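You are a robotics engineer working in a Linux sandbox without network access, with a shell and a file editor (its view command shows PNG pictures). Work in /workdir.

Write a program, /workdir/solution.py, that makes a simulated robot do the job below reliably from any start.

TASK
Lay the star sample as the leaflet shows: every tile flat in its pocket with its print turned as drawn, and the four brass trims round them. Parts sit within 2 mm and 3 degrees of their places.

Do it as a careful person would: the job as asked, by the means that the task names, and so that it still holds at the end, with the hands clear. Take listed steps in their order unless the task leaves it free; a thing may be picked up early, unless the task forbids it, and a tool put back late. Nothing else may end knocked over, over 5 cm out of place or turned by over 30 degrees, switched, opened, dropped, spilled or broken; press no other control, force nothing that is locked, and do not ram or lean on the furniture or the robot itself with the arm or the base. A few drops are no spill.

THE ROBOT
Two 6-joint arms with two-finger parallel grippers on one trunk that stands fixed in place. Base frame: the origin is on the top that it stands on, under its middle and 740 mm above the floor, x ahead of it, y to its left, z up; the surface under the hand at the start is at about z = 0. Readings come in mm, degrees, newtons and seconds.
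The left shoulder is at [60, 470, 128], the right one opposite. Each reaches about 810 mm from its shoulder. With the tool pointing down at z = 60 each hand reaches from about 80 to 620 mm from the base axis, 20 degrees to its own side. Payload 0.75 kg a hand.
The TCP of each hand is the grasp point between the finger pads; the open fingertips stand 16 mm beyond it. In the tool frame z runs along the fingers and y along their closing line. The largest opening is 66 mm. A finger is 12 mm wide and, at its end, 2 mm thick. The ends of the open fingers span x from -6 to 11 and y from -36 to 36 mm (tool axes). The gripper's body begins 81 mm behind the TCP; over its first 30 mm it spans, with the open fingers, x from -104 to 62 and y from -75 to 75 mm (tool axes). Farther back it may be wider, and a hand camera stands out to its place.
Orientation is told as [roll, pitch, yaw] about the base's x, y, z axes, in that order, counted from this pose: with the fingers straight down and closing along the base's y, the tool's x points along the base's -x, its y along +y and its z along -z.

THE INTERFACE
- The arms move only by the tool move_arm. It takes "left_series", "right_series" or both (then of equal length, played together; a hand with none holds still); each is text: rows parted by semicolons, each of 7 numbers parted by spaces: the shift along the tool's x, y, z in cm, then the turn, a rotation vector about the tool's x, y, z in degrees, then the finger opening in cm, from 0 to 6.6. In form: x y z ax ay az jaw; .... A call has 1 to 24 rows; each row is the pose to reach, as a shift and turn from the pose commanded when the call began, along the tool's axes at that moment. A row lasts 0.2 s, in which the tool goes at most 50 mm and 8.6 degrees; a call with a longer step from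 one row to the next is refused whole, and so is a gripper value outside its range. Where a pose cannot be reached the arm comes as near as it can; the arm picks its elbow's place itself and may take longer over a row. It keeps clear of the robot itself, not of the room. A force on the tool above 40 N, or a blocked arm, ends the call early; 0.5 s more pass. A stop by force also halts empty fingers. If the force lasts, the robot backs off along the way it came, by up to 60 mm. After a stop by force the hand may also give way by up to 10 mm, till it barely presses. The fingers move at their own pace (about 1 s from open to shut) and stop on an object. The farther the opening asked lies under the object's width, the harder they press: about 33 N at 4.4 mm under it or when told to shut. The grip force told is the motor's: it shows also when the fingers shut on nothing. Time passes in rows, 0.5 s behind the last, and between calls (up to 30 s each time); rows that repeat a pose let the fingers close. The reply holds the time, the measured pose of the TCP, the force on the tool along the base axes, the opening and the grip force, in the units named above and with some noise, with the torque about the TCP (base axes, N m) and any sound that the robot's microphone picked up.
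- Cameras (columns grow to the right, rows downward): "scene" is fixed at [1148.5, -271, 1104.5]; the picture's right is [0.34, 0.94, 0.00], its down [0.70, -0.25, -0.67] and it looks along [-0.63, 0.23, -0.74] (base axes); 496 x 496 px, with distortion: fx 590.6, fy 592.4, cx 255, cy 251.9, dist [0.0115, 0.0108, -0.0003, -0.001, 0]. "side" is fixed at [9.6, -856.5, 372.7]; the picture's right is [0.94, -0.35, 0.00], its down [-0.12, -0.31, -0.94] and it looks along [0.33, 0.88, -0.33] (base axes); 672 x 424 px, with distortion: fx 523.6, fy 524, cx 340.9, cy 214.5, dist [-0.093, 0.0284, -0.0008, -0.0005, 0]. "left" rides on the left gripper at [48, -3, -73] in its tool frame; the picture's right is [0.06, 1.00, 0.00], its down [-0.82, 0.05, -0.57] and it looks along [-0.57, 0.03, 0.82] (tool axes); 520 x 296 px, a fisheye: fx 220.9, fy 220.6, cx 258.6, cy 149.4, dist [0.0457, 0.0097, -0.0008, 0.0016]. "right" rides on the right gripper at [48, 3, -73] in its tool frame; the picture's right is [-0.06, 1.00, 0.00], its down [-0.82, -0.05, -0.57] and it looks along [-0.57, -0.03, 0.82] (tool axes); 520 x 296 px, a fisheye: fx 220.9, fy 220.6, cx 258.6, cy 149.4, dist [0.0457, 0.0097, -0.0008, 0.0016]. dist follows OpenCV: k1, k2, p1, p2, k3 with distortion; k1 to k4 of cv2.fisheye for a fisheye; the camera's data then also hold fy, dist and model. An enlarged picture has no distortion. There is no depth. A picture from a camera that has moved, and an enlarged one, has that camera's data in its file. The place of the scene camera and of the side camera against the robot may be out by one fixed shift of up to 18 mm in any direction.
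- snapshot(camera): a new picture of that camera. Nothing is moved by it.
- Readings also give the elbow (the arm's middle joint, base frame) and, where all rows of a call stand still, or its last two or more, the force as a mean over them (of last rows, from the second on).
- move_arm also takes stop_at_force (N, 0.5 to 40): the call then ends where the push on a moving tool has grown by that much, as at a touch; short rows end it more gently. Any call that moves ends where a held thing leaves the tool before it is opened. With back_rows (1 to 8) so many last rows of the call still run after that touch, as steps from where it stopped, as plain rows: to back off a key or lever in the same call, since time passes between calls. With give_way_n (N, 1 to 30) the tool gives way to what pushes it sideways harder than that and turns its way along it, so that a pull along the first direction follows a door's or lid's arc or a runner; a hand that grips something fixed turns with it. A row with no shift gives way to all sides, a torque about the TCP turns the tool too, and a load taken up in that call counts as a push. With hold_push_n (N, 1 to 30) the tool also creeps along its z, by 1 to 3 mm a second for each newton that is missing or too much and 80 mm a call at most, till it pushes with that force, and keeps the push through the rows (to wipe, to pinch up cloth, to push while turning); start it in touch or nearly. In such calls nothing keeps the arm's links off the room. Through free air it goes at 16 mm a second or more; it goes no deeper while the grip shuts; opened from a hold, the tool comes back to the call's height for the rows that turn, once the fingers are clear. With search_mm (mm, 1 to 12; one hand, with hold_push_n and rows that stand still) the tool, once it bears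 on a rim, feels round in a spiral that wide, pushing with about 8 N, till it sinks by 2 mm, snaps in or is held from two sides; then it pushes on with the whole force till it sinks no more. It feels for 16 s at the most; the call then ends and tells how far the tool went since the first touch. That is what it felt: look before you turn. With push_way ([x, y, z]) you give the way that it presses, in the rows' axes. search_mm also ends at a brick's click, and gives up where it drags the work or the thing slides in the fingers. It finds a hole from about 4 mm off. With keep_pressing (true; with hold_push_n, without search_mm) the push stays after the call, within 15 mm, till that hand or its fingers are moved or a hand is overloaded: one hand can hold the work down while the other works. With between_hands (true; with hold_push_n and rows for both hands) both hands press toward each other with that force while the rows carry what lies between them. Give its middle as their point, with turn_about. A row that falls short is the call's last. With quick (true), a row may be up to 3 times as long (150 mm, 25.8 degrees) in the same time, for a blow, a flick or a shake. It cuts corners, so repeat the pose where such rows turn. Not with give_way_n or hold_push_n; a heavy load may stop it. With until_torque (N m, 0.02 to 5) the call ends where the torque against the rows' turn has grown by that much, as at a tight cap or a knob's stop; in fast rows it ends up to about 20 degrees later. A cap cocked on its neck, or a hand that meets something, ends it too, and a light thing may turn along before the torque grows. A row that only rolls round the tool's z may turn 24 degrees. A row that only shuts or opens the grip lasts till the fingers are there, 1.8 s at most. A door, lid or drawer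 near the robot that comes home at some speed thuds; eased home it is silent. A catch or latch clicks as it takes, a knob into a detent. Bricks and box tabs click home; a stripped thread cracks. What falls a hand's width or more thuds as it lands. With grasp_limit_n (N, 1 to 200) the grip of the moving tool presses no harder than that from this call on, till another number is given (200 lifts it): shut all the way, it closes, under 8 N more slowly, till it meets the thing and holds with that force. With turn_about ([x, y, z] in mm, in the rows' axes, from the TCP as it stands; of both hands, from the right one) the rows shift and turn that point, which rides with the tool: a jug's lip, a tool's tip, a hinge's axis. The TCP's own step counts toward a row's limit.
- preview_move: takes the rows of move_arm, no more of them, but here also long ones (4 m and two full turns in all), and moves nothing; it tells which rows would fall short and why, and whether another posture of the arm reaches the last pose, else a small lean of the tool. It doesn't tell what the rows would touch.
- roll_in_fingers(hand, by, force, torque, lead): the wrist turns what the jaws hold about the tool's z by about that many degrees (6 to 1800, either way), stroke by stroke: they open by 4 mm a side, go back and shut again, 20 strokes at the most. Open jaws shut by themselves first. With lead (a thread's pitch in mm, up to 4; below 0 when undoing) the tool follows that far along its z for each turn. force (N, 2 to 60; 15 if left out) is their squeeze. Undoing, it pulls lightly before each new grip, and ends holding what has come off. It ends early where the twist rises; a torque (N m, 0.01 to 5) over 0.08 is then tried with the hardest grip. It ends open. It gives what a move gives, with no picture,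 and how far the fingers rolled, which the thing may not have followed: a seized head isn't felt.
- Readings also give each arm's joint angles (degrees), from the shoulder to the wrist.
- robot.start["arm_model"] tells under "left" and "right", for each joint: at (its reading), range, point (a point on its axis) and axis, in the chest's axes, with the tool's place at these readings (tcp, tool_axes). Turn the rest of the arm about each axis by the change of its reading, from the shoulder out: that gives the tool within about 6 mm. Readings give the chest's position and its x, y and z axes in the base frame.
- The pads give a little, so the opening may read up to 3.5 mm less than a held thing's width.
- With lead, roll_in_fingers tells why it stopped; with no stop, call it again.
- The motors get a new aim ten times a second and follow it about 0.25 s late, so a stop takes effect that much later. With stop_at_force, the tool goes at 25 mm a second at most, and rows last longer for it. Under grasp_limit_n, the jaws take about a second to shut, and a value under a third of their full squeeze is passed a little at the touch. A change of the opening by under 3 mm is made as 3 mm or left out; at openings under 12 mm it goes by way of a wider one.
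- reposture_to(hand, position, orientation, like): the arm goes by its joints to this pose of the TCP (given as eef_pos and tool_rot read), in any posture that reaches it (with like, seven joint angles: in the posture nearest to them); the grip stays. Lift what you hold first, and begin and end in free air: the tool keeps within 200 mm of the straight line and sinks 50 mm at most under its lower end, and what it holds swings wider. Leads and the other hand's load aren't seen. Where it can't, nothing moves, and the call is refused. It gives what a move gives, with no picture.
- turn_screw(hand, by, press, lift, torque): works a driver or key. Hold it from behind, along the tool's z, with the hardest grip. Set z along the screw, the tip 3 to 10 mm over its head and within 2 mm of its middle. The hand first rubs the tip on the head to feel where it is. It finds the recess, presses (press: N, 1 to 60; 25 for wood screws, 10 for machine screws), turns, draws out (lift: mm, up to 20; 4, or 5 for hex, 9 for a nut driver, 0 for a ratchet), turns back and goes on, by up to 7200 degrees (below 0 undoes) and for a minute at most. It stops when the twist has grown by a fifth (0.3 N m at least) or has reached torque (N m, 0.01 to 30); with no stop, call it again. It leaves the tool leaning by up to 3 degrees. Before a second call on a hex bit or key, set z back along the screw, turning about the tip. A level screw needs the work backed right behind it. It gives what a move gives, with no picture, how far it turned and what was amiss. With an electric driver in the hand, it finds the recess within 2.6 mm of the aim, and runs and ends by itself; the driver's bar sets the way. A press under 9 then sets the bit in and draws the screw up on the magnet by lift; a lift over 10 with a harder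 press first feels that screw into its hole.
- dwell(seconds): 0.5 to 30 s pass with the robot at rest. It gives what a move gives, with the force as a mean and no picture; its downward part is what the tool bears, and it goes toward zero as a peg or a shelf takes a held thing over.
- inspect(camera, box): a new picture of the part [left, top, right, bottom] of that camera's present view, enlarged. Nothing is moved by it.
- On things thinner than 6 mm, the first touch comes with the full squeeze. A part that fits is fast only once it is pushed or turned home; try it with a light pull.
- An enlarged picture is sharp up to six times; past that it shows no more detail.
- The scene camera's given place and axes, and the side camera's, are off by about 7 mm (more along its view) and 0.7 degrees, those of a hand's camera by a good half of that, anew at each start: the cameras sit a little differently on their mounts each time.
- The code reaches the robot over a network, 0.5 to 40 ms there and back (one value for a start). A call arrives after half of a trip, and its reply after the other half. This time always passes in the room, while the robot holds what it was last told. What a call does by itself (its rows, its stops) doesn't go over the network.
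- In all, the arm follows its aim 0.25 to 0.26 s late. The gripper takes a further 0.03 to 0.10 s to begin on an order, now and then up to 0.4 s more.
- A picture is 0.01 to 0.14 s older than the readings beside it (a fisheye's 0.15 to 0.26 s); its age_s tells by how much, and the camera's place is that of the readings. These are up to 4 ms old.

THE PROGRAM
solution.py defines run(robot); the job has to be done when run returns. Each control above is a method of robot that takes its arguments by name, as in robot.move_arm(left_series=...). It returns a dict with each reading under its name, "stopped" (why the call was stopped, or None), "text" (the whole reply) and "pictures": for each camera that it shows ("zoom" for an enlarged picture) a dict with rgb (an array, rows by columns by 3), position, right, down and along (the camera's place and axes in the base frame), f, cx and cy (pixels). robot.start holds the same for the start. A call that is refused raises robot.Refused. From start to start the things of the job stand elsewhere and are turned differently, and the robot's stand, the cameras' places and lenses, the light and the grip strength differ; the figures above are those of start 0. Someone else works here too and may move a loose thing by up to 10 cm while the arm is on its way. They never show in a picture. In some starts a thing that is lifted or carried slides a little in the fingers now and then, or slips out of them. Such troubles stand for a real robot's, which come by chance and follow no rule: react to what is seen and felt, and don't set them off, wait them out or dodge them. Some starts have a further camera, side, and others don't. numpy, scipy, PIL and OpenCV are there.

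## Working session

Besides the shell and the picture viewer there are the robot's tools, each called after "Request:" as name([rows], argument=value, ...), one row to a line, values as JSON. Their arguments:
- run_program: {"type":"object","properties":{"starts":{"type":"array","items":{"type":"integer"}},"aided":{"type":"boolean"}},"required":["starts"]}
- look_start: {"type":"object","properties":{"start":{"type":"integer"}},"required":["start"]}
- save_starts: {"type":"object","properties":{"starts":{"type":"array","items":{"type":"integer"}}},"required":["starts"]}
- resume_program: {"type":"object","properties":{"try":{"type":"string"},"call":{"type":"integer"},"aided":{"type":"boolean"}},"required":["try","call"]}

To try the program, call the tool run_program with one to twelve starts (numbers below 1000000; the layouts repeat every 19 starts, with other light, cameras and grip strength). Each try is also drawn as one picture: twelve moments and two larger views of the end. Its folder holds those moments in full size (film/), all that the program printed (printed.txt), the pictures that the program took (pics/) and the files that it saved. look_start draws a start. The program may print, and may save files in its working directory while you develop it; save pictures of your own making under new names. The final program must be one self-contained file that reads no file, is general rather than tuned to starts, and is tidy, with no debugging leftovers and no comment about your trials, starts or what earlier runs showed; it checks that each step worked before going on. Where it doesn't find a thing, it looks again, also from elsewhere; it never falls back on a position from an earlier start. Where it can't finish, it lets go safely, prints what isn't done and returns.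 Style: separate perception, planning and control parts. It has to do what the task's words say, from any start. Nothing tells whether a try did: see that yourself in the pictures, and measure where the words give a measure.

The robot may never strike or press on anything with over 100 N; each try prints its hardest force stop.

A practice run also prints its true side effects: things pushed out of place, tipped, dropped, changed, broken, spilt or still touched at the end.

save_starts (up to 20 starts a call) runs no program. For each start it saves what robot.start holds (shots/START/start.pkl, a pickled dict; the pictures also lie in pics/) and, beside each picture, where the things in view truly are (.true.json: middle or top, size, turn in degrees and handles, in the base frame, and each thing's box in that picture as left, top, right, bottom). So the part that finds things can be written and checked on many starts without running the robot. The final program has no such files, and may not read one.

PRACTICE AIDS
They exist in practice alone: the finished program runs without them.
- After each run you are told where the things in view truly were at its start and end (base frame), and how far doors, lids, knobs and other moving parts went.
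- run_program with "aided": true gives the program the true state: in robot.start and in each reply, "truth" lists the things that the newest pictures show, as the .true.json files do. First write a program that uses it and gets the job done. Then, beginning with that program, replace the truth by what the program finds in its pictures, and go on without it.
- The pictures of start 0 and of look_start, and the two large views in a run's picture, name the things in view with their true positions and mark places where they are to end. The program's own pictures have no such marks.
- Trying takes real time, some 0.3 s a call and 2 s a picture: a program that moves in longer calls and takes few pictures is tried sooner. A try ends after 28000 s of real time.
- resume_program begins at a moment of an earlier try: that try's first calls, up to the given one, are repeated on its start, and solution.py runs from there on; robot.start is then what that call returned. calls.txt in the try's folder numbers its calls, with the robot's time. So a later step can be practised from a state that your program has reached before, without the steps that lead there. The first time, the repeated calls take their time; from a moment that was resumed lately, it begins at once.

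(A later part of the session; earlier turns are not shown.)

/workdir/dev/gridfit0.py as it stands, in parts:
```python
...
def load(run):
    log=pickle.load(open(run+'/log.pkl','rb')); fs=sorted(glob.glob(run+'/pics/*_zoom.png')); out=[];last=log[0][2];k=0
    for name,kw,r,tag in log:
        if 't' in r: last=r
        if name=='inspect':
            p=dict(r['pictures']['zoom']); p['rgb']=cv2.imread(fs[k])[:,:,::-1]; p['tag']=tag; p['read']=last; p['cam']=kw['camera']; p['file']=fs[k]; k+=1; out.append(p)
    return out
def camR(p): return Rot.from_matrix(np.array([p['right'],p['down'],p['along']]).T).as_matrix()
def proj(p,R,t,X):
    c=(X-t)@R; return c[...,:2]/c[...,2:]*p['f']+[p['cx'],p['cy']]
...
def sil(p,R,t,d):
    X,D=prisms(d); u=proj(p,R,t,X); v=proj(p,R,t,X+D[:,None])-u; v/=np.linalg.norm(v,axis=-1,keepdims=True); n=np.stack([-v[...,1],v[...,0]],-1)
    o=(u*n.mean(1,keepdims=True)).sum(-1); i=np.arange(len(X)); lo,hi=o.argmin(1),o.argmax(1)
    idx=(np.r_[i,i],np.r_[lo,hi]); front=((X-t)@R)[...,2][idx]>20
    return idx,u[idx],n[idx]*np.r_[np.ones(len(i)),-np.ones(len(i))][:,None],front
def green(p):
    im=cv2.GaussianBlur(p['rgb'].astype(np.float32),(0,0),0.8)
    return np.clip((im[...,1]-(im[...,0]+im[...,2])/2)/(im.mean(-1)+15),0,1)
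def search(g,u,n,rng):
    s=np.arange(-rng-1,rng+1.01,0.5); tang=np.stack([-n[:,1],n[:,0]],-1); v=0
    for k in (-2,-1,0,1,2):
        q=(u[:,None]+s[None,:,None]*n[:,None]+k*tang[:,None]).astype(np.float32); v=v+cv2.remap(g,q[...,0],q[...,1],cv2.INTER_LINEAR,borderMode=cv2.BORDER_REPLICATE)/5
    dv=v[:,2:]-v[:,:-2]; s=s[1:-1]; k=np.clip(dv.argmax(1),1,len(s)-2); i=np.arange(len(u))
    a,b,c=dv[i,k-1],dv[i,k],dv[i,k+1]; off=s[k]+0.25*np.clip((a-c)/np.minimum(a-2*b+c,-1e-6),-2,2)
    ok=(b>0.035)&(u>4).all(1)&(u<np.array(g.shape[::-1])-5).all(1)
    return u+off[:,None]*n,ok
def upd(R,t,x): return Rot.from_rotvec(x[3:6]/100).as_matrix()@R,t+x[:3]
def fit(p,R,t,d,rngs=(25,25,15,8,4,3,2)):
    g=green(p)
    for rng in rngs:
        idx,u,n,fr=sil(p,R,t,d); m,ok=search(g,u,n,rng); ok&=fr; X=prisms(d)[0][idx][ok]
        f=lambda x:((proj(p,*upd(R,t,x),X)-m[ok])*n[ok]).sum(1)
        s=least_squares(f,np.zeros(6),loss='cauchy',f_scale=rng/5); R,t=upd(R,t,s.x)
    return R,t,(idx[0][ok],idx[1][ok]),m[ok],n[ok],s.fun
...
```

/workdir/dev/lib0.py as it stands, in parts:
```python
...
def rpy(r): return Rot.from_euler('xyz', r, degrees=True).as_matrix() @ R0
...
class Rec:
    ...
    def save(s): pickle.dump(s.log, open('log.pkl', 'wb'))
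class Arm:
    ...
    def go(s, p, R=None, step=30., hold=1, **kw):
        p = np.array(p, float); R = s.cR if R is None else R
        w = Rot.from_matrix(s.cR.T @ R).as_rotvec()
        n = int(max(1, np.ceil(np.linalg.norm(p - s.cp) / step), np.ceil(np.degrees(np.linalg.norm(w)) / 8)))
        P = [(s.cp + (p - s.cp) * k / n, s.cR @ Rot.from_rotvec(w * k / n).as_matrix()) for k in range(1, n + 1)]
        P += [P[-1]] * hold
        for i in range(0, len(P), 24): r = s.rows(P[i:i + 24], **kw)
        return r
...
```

View /workdir/view/a.png

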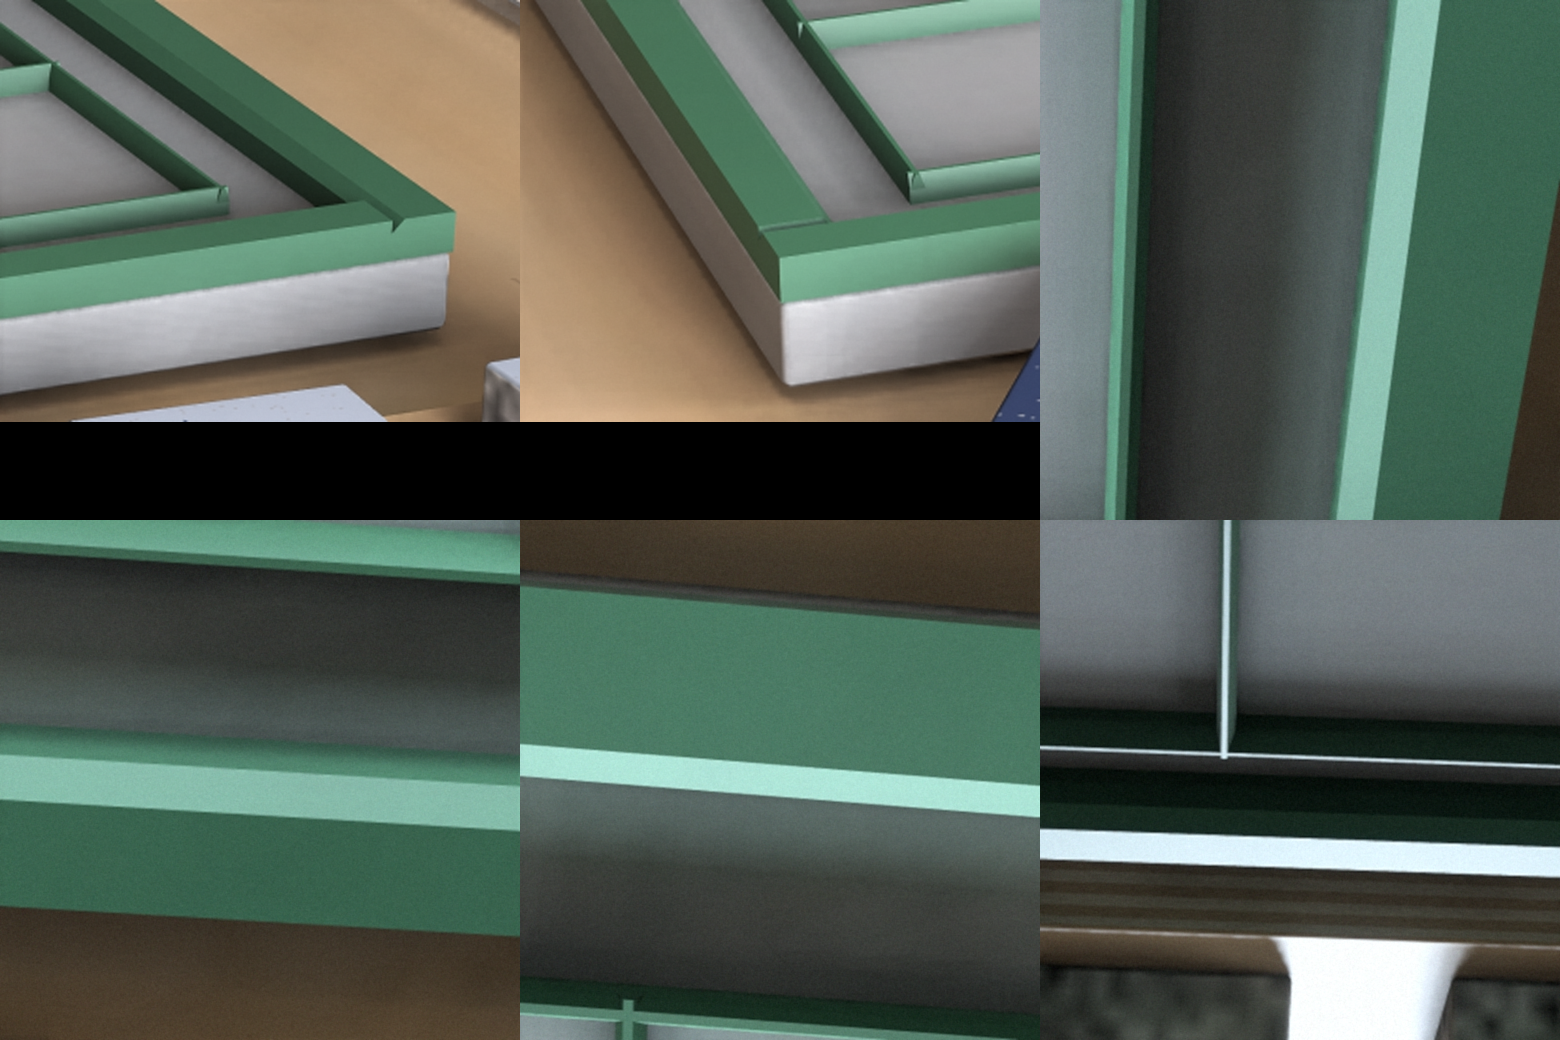

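View /workdir/view/b.png

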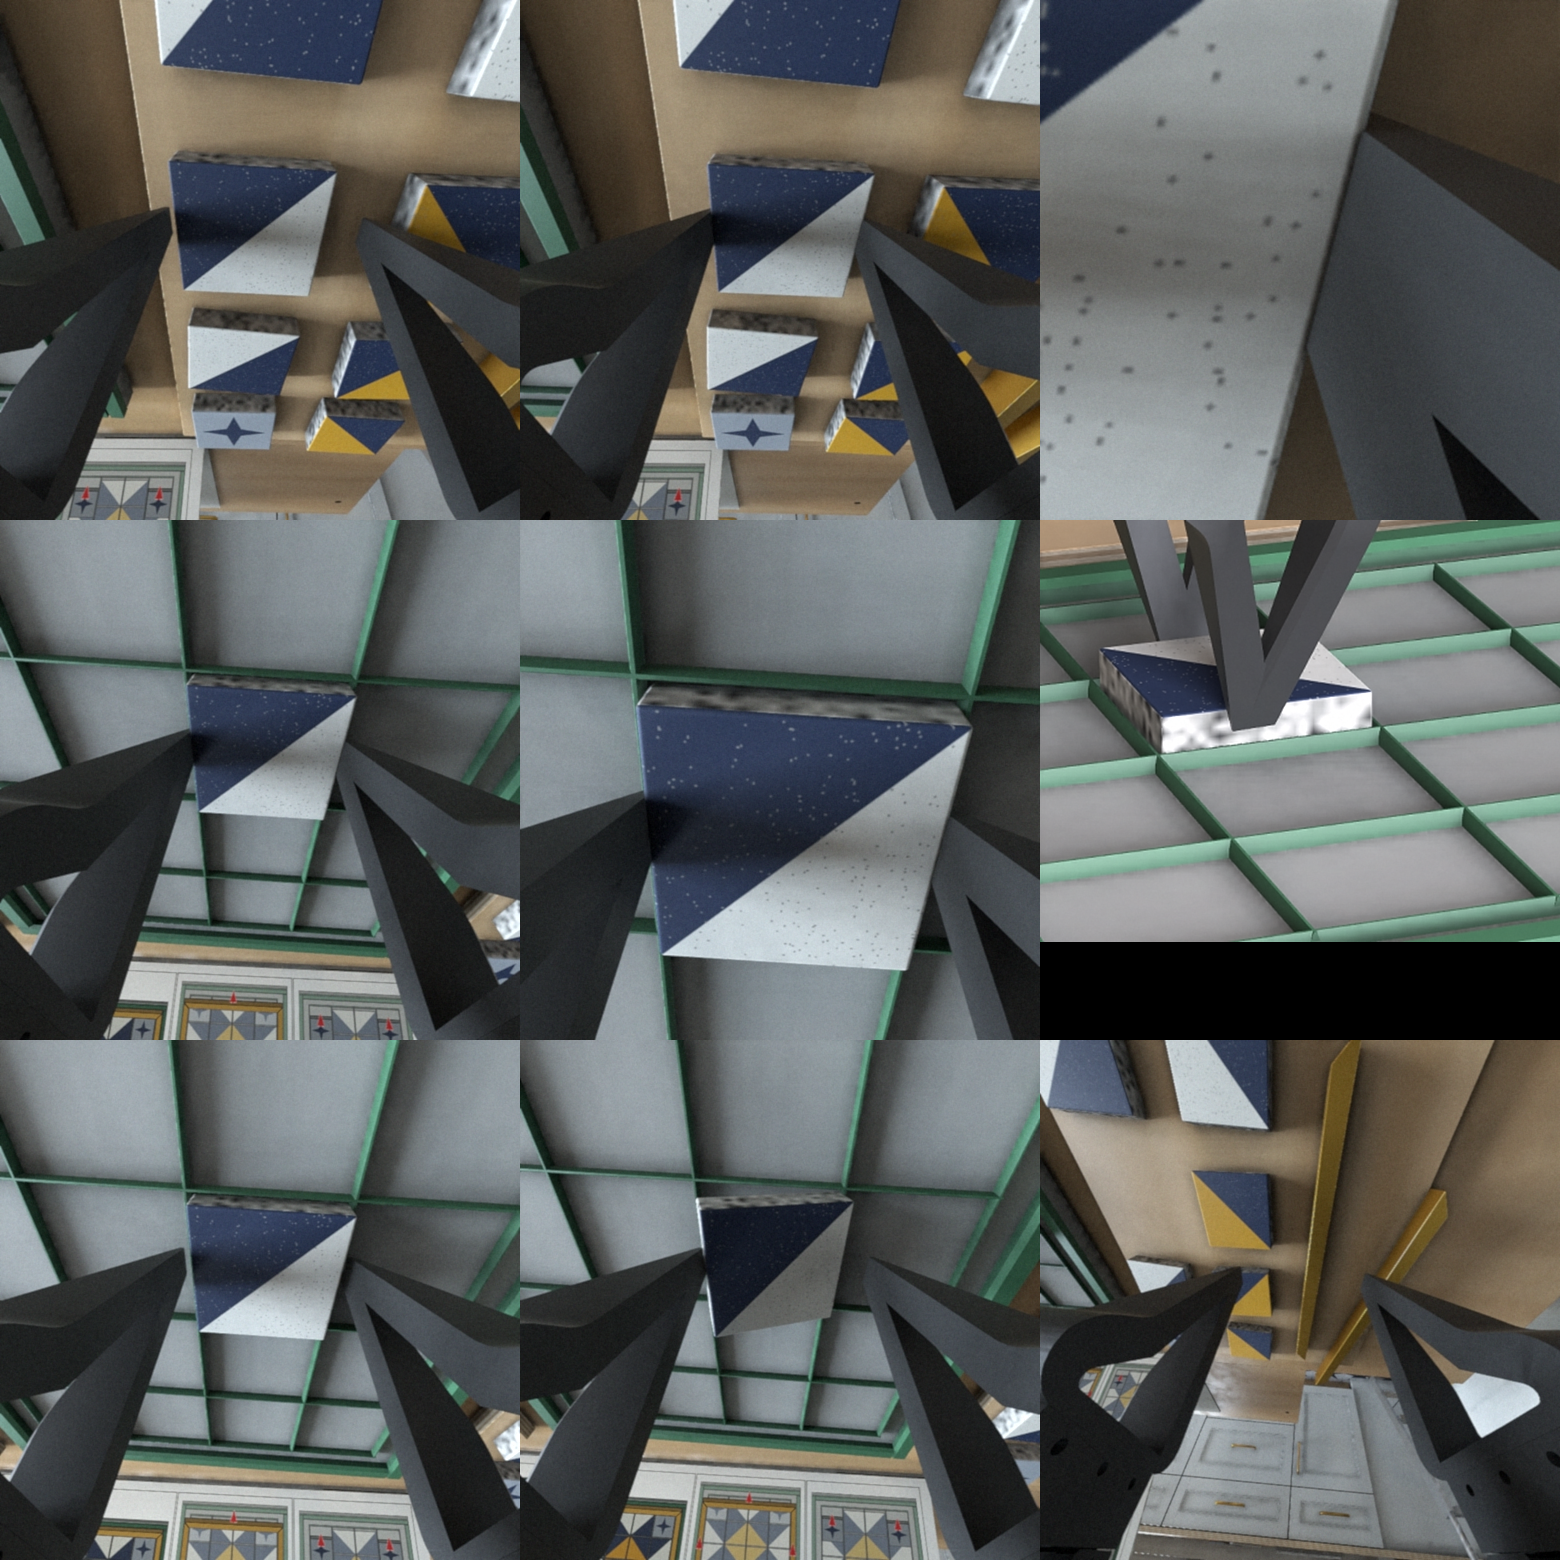

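```bash
cd /workdir/dev; python3 -c "
import pickle
log=pickle.load(open('../runs/008_start0/log.pkl','rb'))
for i,(n,kw,r,t) in enumerate(log):
    if i>=92 and n=='move_arm':
        tl=[(x['centre'],x['yaw'],x['tilt']) for x in r.get('truth',[]) if abs(x['centre'][1])<120 and 'grid' not in x['name']]
        print(i,r['t'],[round(float(v),2) for v in kw['left_series'].split(';')[-1].split()],r['left_eef_pos'],r['left_tool_rot'],r['left_contact_force'],r['left_grip_width'],r['left_grasp_force'],r['stopped'],tl,[ (k,r[k]) for k in r if not k.startswith(('left','right','chest')) and k not in('t','text','truth','pictures','stopped')])
"
```

```text
95 103.5 [-0.0, -0.0, -3.0, 0.0, 0.0, 0.0, 4.0] [304.5, 226.0, 57.4] [0.5, 0.6, -0.1] [-0.6, 0.2, -3.1] 49.0 29.9 None [] []
97 105.6 [1.96, -18.3, 0.47, 0.0, 0.0, 0.0, 4.0] [286.5, 46.9, 62.1] [0.1, -0.3, -0.3] [-2.8, 5.6, 0.0] 49.0 29.5 None [([289.0, 50.0, 44.0], 1.0, 1)] []
100 106.4 [-0.05, 0.1, 1.9, 0.0, 0.0, 0.0, 4.0] [288.6, 42.6, 48.5] [-0.6, -0.6, -0.3] [1.2, -0.2, 1.5] 49.0 30.2 None [([291.0, 46.0, 30.0], 0.0, 1)] []
101 107.2 [-0.15, 0.11, 1.08, 0.0, 0.0, 0.0, 4.0] [288.9, 42.3, 42.5] [-0.7, -0.6, -0.3] [-0.2, 0.9, 13.0] 49.0 30.2 None [([291.0, 46.0, 24.0], 1.0, 0)] []
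102 107.9 [-0.13, 0.14, 0.6, 0.0, 0.0, 0.0, 4.0] [289.5, 40.7, 38.1] [-1.3, -0.8, -0.4] [-1.2, -0.7, 14.1] 49.0 30.3 None [([292.0, 44.0, 20.0], 1.0, 0)] []
103 108.6 [-0.08, 0.26, 0.25, 0.0, 0.0, 0.0, 4.0] [289.4, 40.9, 38.1] [-1.8, -1.1, -0.4] [0.1, -3.3, 14.0] 49.0 29.4 None [([292.0, 44.0, 20.0], 1.0, 0)] []
104 109.3 [-0.09, 0.25, 0.25, 0.0, 0.0, 0.0, 4.0] [289.5, 40.9, 37.8] [-2.0, -1.1, -0.4] [-0.9, -2.6, 16.4] 49.0 30.1 None [([292.0, 44.0, 20.0], 0.0, 0)] []
105 110.0 [-0.08, 0.25, 0.22, 0.0, 0.0, 0.0, 4.0] [289.5, 41.0, 37.6] [-2.4, -1.2, -0.5] [-1.6, -5.1, 17.1] 49.0 30.0 None [([292.0, 44.0, 20.0], 0.0, 0)] []
106 110.7 [-0.08, 0.24, 0.21, 0.0, 0.0, 0.0, 4.0] [289.5, 41.1, 37.6] [-2.8, -1.4, -0.6] [-1.4, -4.9, 18.5] 49.0 30.0 None [([292.0, 44.0, 20.0], 0.0, 0)] []
110 112.1 [0.0, 0.0, 0.0, 0.0, 0.0, 0.0, 5.6] [289.6, 41.2, 37.7] [-2.9, -1.4, -0.6] [0.1, -1.9, -0.3] 56.0 0.1 None [([292.0, 44.0, 20.0], 0.0, 0)] []
112 113.2 [-0.0, -0.0, -4.0, 0.0, 0.0, 0.0, 5.6] [289.3, 49.1, 52.2] [-3.6, -1.5, -1.0] [2.5, -7.3, 0.5] 57.0 2.2 None [([292.0, 47.0, 29.0], 0.0, 22)] []
114 116.2 [-3.34, 29.35, -5.51, 0.0, 0.0, 0.0, 6.6] [331.4, 350.6, 95.5] [-3.7, -1.2, -0.5] [4.4, -1.6, 0.8] 65.9 0.1 None [([313.0, 97.0, 24.0], -10.0, 180)] []
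116 119.3 [0.0, 0.0, 0.0, 0.0, 0.0, -90.0, 6.6] [329.9, 351.4, 94.6] [-1.0, 3.6, 88.5] [2.0, -0.6, 0.3] 65.9 0.0 None [([313.0, 97.0, 24.0], -10.0, 180)] []
118 124.6 [-5.0, 0.0, -0.0, -0.0, -0.0, 180.0, 6.6] [329.5, 399.1, 91.9] [1.0, -3.8, -90.4] [1.4, -0.7, -0.4] 65.9 0.0 None [([313.0, 97.0, 24.0], -10.0, 180)] []
120 127.7 [-5.0, 0.0, -0.0, 0.0, 0.0, 90.0, 6.6] [326.9, 354.3, 94.3] [3.8, 1.1, -179.9] [-2.3, 1.7, -0.7] 65.9 0.0 None [([313.0, 97.0, 24.0], -10.0, 180)] []
```

```bash
cd /workdir/dev; cat > an3.py <<'EOF'
from gridfit0 import *
import gridfit0 as gf
G=np.array([318,17,0.])
names='P h wt wb hs a zs a2 zo'.split()
def prisms(d):
    P,h,wt,wb,hs,a,zs,a2,zo=d; z0=14; out=[]
    for ax in (0,1):
        s=np.concatenate([(k-1.5)*P+np.linspace(-19,19,14) for k in range(4)])
        profs=[([(c-wb/2,z0),(c-wb/2,z0+hs),(c-wt/2,z0+h),(c+wt/2,z0+h),(c+wb/2,z0+hs),(c+wb/2,z0)],s) for c in (np.arange(5)-2)*P]
        profs+=[([(g*a,z0),(g*a,zs),(g*a2,20),(g*130,20),(g*130,zo+1),(g*130,zo)],np.linspace(-108,108,56)) for g in (-1,1)]
        for pr,ss in profs:
            X=np.zeros((len(ss),6,3)); X[:,:,ax]=ss[:,None]; X[:,:,1-ax]=[u for u,v in pr]; X[:,:,2]=[v for u,v in pr]
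            out.append((X,np.tile(np.eye(3)[ax],(len(ss),1))))
    return np.concatenate([o[0] for o in out]),np.concatenate([o[1] for o in out])
gf.prisms=prisms
d=np.array([52.45,3.5,0.6,2.0,0.8,118.7,17.5,121.5,13.])
groups=[]
for r in ('004','005','008'):
    for p in load(f'../runs/{r}_start0'):
        if p['tag']=='grid': groups.append([p])
        elif p['tag'] in('close','tips') and np.linalg.norm(p['position']-groups[-1][0]['position'])<1.5: groups[-1].append(p)
poses=[fit(g[0],camR(g[0]),g[0]['position']-G+[1,-1,-2.5],d)[:2] for g in groups]
def lum(p): return np.log(cv2.GaussianBlur(p['rgb'].astype(np.float32).mean(-1),(0,0),0.8)+10)
for it in range(4):
    obs=[]
    for k,(g,(R,t)) in enumerate(zip(groups,poses)):
        for j,p in enumerate(g):
            dR=camR(p)@camR(g[0]).T; dt=p['position']-g[0]['position']
            Rp,tp=dR@R,t+dt
            idx,u,n,fr=sil(p,Rp,tp,d); m,ok=search(green(p),u,n,3 if j==0 else 7); X=prisms(d)[0][idx]
            v=X-tp; ok&=fr&(-v[:,2]/np.linalg.norm(v,axis=1)>0.55)
            obs.append((k,p,dR,dt,(idx[0][ok],idx[1][ok]),m[ok],n[ok],1.))
            if j>0:
                XX,D=prisms(d); L=lum(p)
                for e in (1,2,3,4):
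                    u=proj(p,Rp,tp,XX[:,e]); v=proj(p,Rp,tp,XX[:,e]+D)-u; v/=np.linalg.norm(v,axis=1,keepdims=True); n=np.c_[-v[:,1],v[:,0]]
                    uu=(proj(p,Rp,tp,XX)-u[:,None]); o=np.abs((uu*n[:,None]).sum(-1)); o[:,e]=99
                    for sg in (1,-1):
                        m,ok=search(L,u,n*sg,4 if it else 6); ok&=(o.min(1)>6)&(((XX[:,e]-tp)@Rp)[:,2]>20)
                        i=np.where(ok)[0]; obs.append((k,p,dR,dt,(i,np.full(len(i),e)),m[ok],n[ok],1.))
    def res(x):
        X=prisms(x[:9])[0]; out=[]
        for k,p,dR,dt,idx,m,n,w in obs:
            R,t=upd(*poses[k],x[9+6*k:15+6*k]); out.append(((proj(p,dR@R,t+dt,X[idx])-m)*n).sum(1))
        return np.concatenate(out)
    s=least_squares(res,np.r_[d,np.zeros(6*len(poses))],loss='cauchy',f_scale=.6,max_nfev=15); d=s.x[:9]
    poses=[upd(*poses[k],s.x[9+6*k:15+6*k]) for k in range(len(poses))]
    print(dict(zip(names,d.round(2).tolist())),np.median(abs(s.fun)))
ims=[]
for g,(R,t) in zip(groups,poses):
    for p in g[1:]:
        im=np.ascontiguousarray(p['rgb'][:,:,::-1]); u=proj(p,camR(p)@camR(g[0]).T@R,t+p['position']-g[0]['position'],prisms(d)[0])
        for k in range(6):
            for q in u[:,k]:
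                if abs(q).max()<2000: cv2.circle(im,tuple((q*16).astype(int)),20,[(0,0,255),(0,255,255),(255,255,0),(255,255,0),(0,255,255),(0,0,255)][k],-1,cv2.LINE_AA,4)
        ims.append(im)
print(len(ims)); ims=[ims[i] for i in (0,3,7,9,10,11)]
cv2.imwrite('../view/a.png',np.vstack([np.hstack(ims[r*3:r*3+3]) for r in range(2)]))
EOF
time python3 an3.py
```

```text
{'P': 53.02, 'h': 2.11, 'wt': 0.57, 'wb': 2.12, 'hs': 0.31, 'a': 119.86, 'zs': 20.69, 'a2': -56.76, 'zo': 12.48} 0.39436592638202334
{'P': 53.08, 'h': 2.17, 'wt': 0.65, 'wb': 2.1, 'hs': -0.11, 'a': 119.66, 'zs': 20.62, 'a2': -55.38, 'zo': 13.38} 0.3557703714723628
{'P': 52.9, 'h': 3.46, 'wt': 0.66, 'wb': 2.28, 'hs': 1.59, 'a': 137.93, 'zs': -123.11, 'a2': -54.08, 'zo': 15.6} 0.35597978860460544
{'P': 53.4, 'h': 2.31, 'wt': 0.6, 'wb': 2.05, 'hs': 0.24, 'a': 135.99, 'zs': -121.28, 'a2': -54.09, 'zo': 15.6} 0.4307200766362252
13
real	0m26.874s
user	0m33.784s
sys	0m0.567s
```

View /workdir/view/a.png

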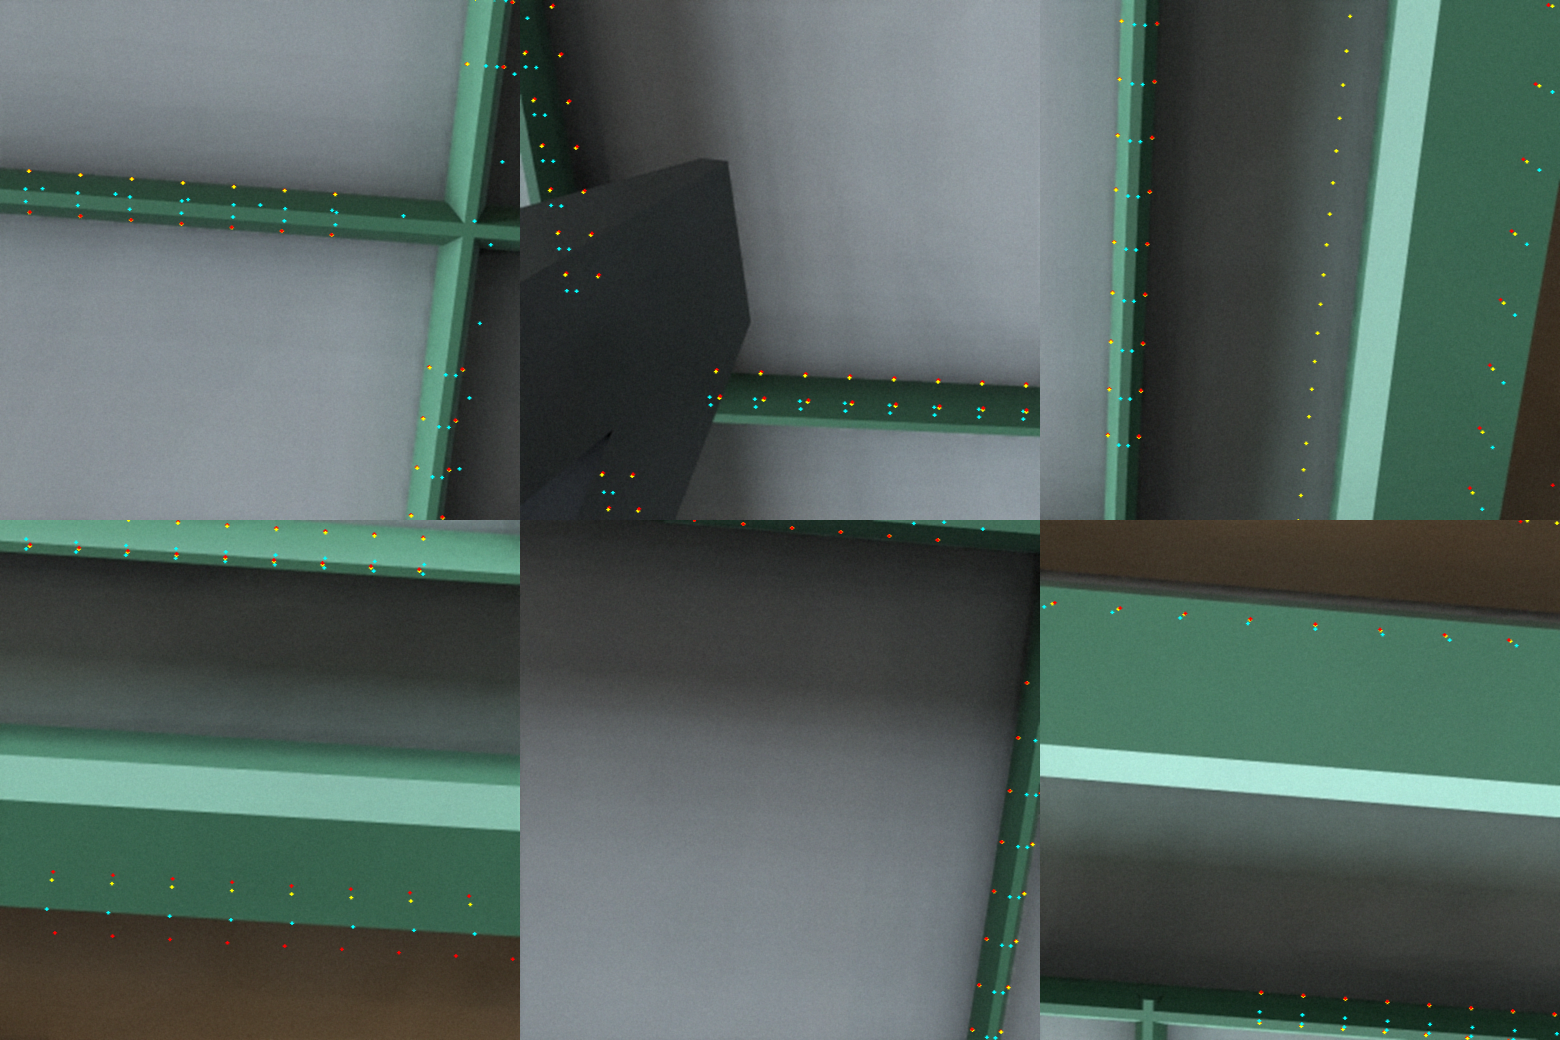

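```bash
cd /workdir
cat > dev/e6.py <<'EOF'
def run(robot):
    rb = Rec(robot)
    A = {'left': Arm(rb, 'left'), 'right': Arm(rb, 'right')}
    def pic(a, tag, box=[112, 0, 408, 296]):
        rb.tag = tag; rb.inspect(camera=a.side, box=box); rb.tag = None
    try:
        for s, g in (('right', -1), ('left', 1)):
            a = A[s]; a.go([a.cp[0], a.cp[1], 250], rpy([0, 0, 0])); a.go([260, g * 320, 250], hold=2); pic(a, 'over'); pic(a, 'over2', [150, 0, 370, 220])
        for s, g in (('right', -1), ('left', 1)):
            a = A[s]
            a.go([240, g * 40, 220], hold=2); pic(a, 'gridhi')
            a.go([300, g * 40, 75], hold=2); pic(a, 'grid'); pic(a, 'tips', [165, 30, 355, 220])
            a.jaw = 20; a.go(a.cp); pic(a, 'tips', [165, 30, 355, 220]); a.jaw = 66
            a.go([300, g * 60, 75], rpy([0, 0, -g * 90]), hold=2); pic(a, 'grid')
            a.go([300, g * 60, 75], rpy([0, 0, -g * 179]), hold=2); pic(a, 'grid')
            a.go([300, g * 60, 75], rpy([0, 0, 0]), hold=0)
            a.go([260, -g * 60, 75], rpy([0, 0, g * 90]) @ Rot.from_euler('y', 20, degrees=True).as_matrix().T, hold=2); pic(a, 'grid')
            a.go([300, g * 230, 85], rpy([0, 0, 0]), hold=2); pic(a, 'tile')
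            a.go([340, g * 380, 130], rpy([0, 0, g * 90]), hold=2); pic(a, 'trim', [60, 0, 460, 296])
            a.go([340, g * 380, 130], rpy([0, 0, 0]), hold=0)
            a.go([340, g * 380, 130], rpy([0, 0, -g * 90]), hold=2); pic(a, 'trim', [60, 0, 460, 296])
            a.go([260, g * 400, 250], rpy([0, 0, 0]))
        rb.tag = 'scene'; rb.snapshot(camera='scene')
    finally:
        rb.save()
EOF
cat dev/base.py dev/kin.py dev/e6.py > solution.py; python3 -c "
import sys; sys.path.insert(0,'dev')
from lib0 import *
print((rpy([0,0,90]) @ Rot.from_euler('y', 20, degrees=True).as_matrix().T).round(2))
import cv2
ims=[cv2.resize(cv2.imread(f'shots/{i}/pics/000_side.png'),(504,318)) for i in range(19)]; ims.append(ims[0]*0)
cv2.imwrite('view/a.png',np.vstack([np.hstack(ims[r*4:r*4+4]) for r in range(5)]))
"
```

```text
[[-0.   -1.    0.  ]
 [-0.94  0.    0.34]
 [-0.34  0.   -0.94]]
```

View /workdir/view/a.png

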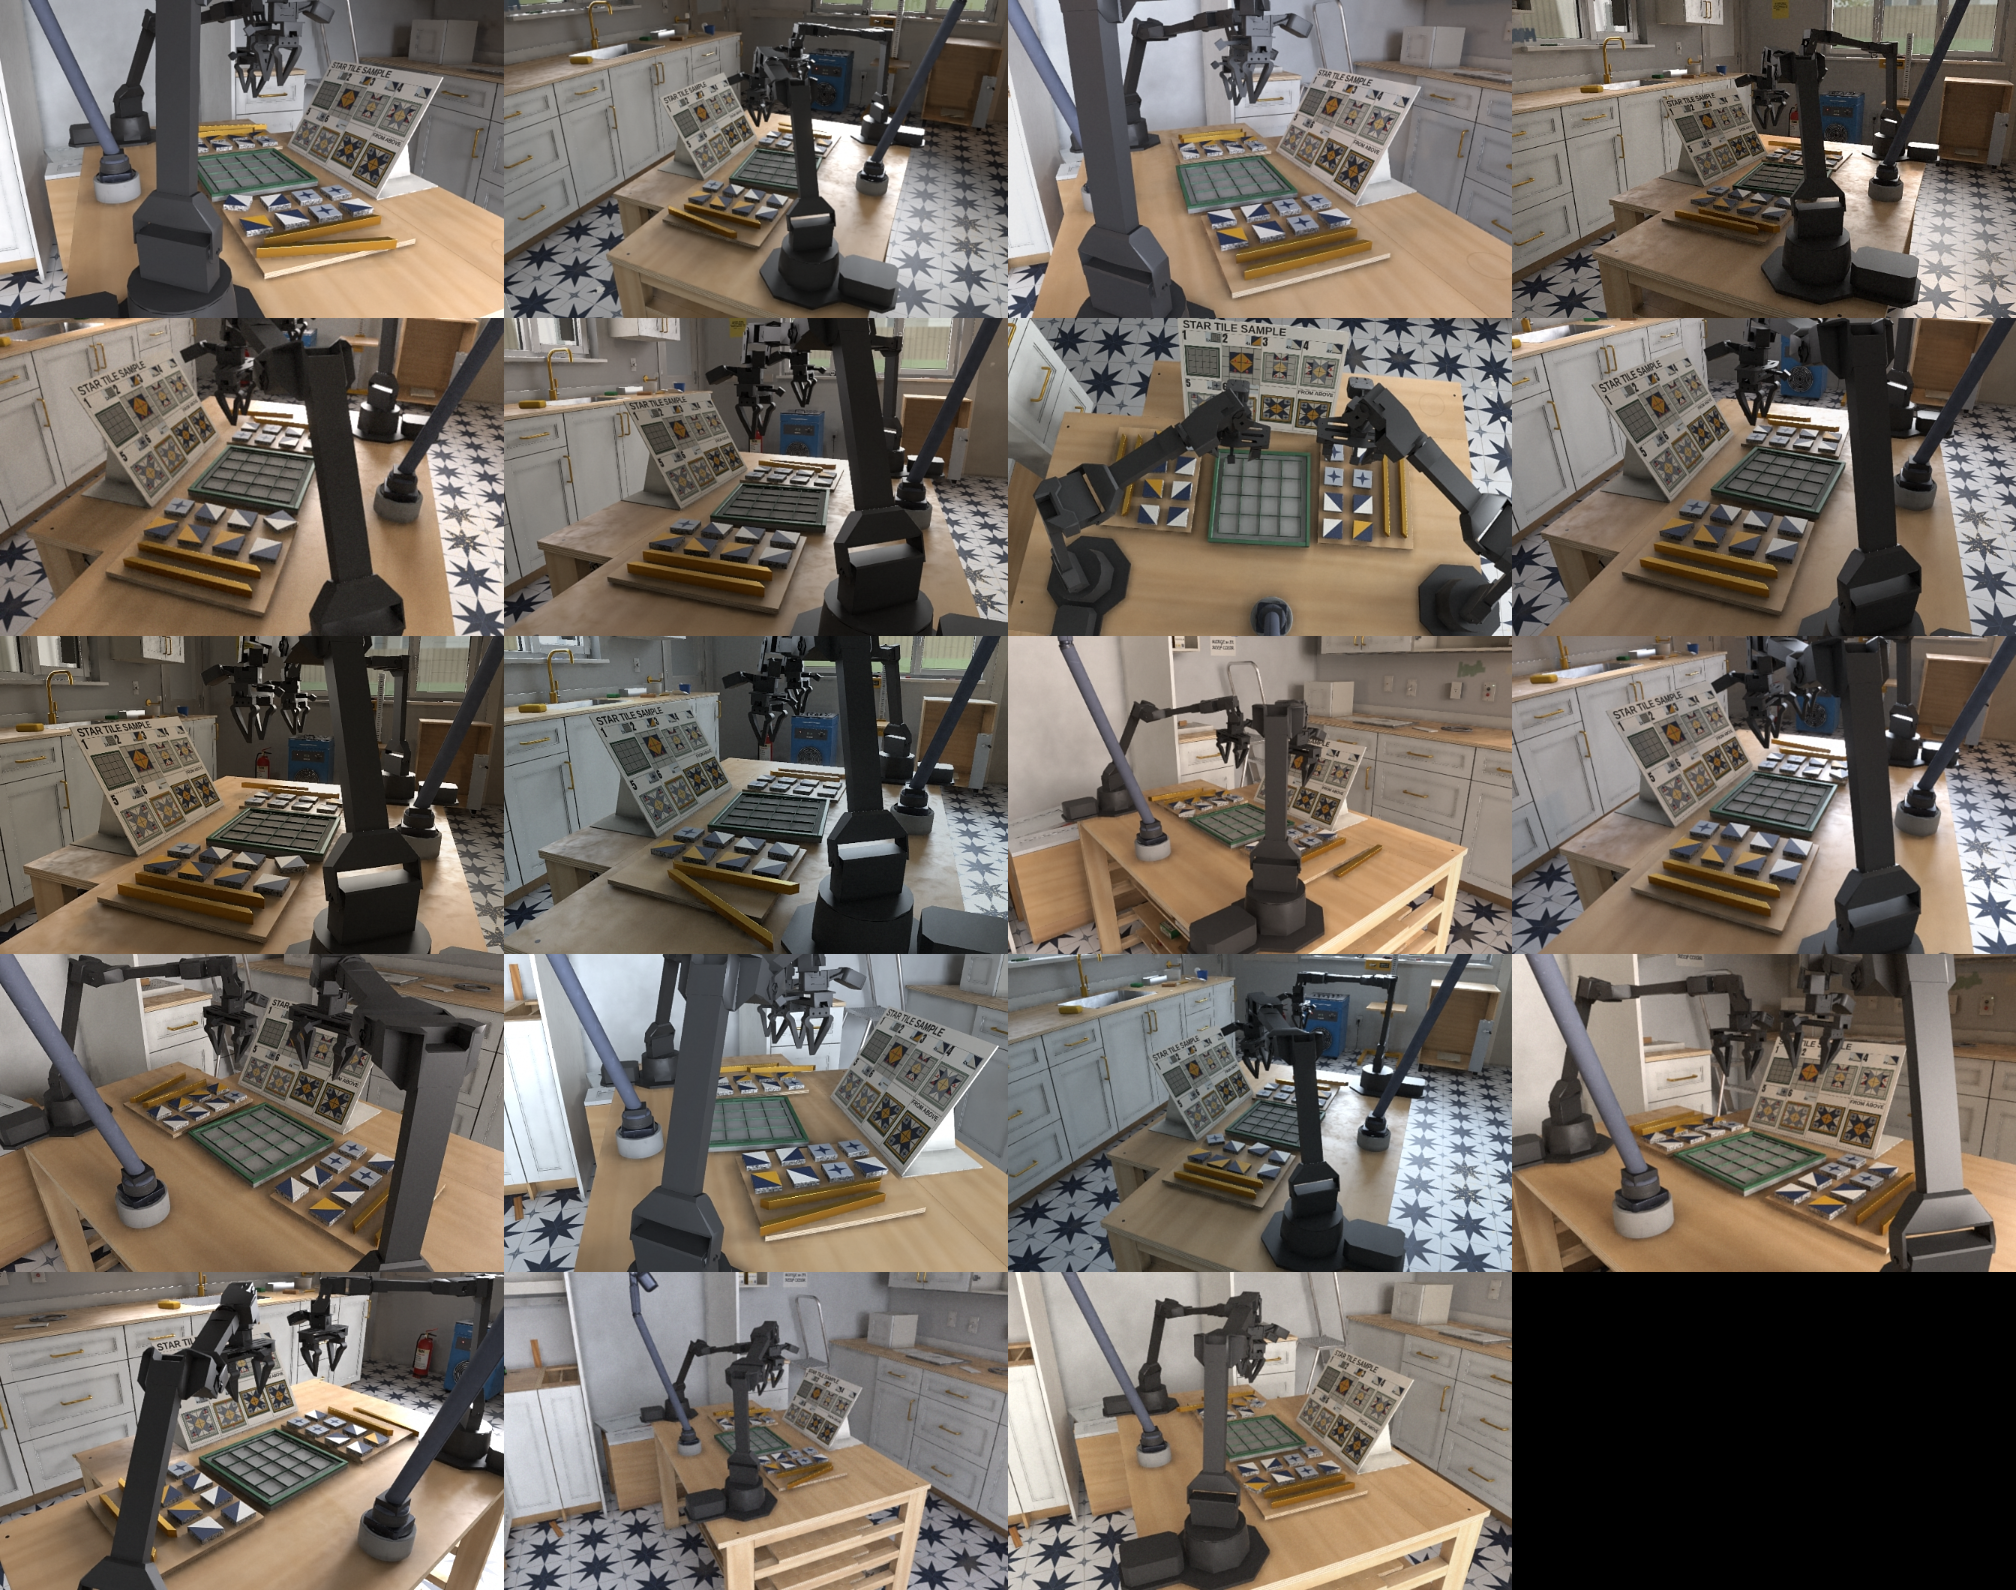

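```bash
cd /workdir; sed -i "s/degrees=True).as_matrix().T, hold=2/degrees=True).as_matrix(), hold=2/" dev/e6.py; cat dev/base.py dev/kin.py dev/e6.py > solution.py
```

```text
(no output)
```

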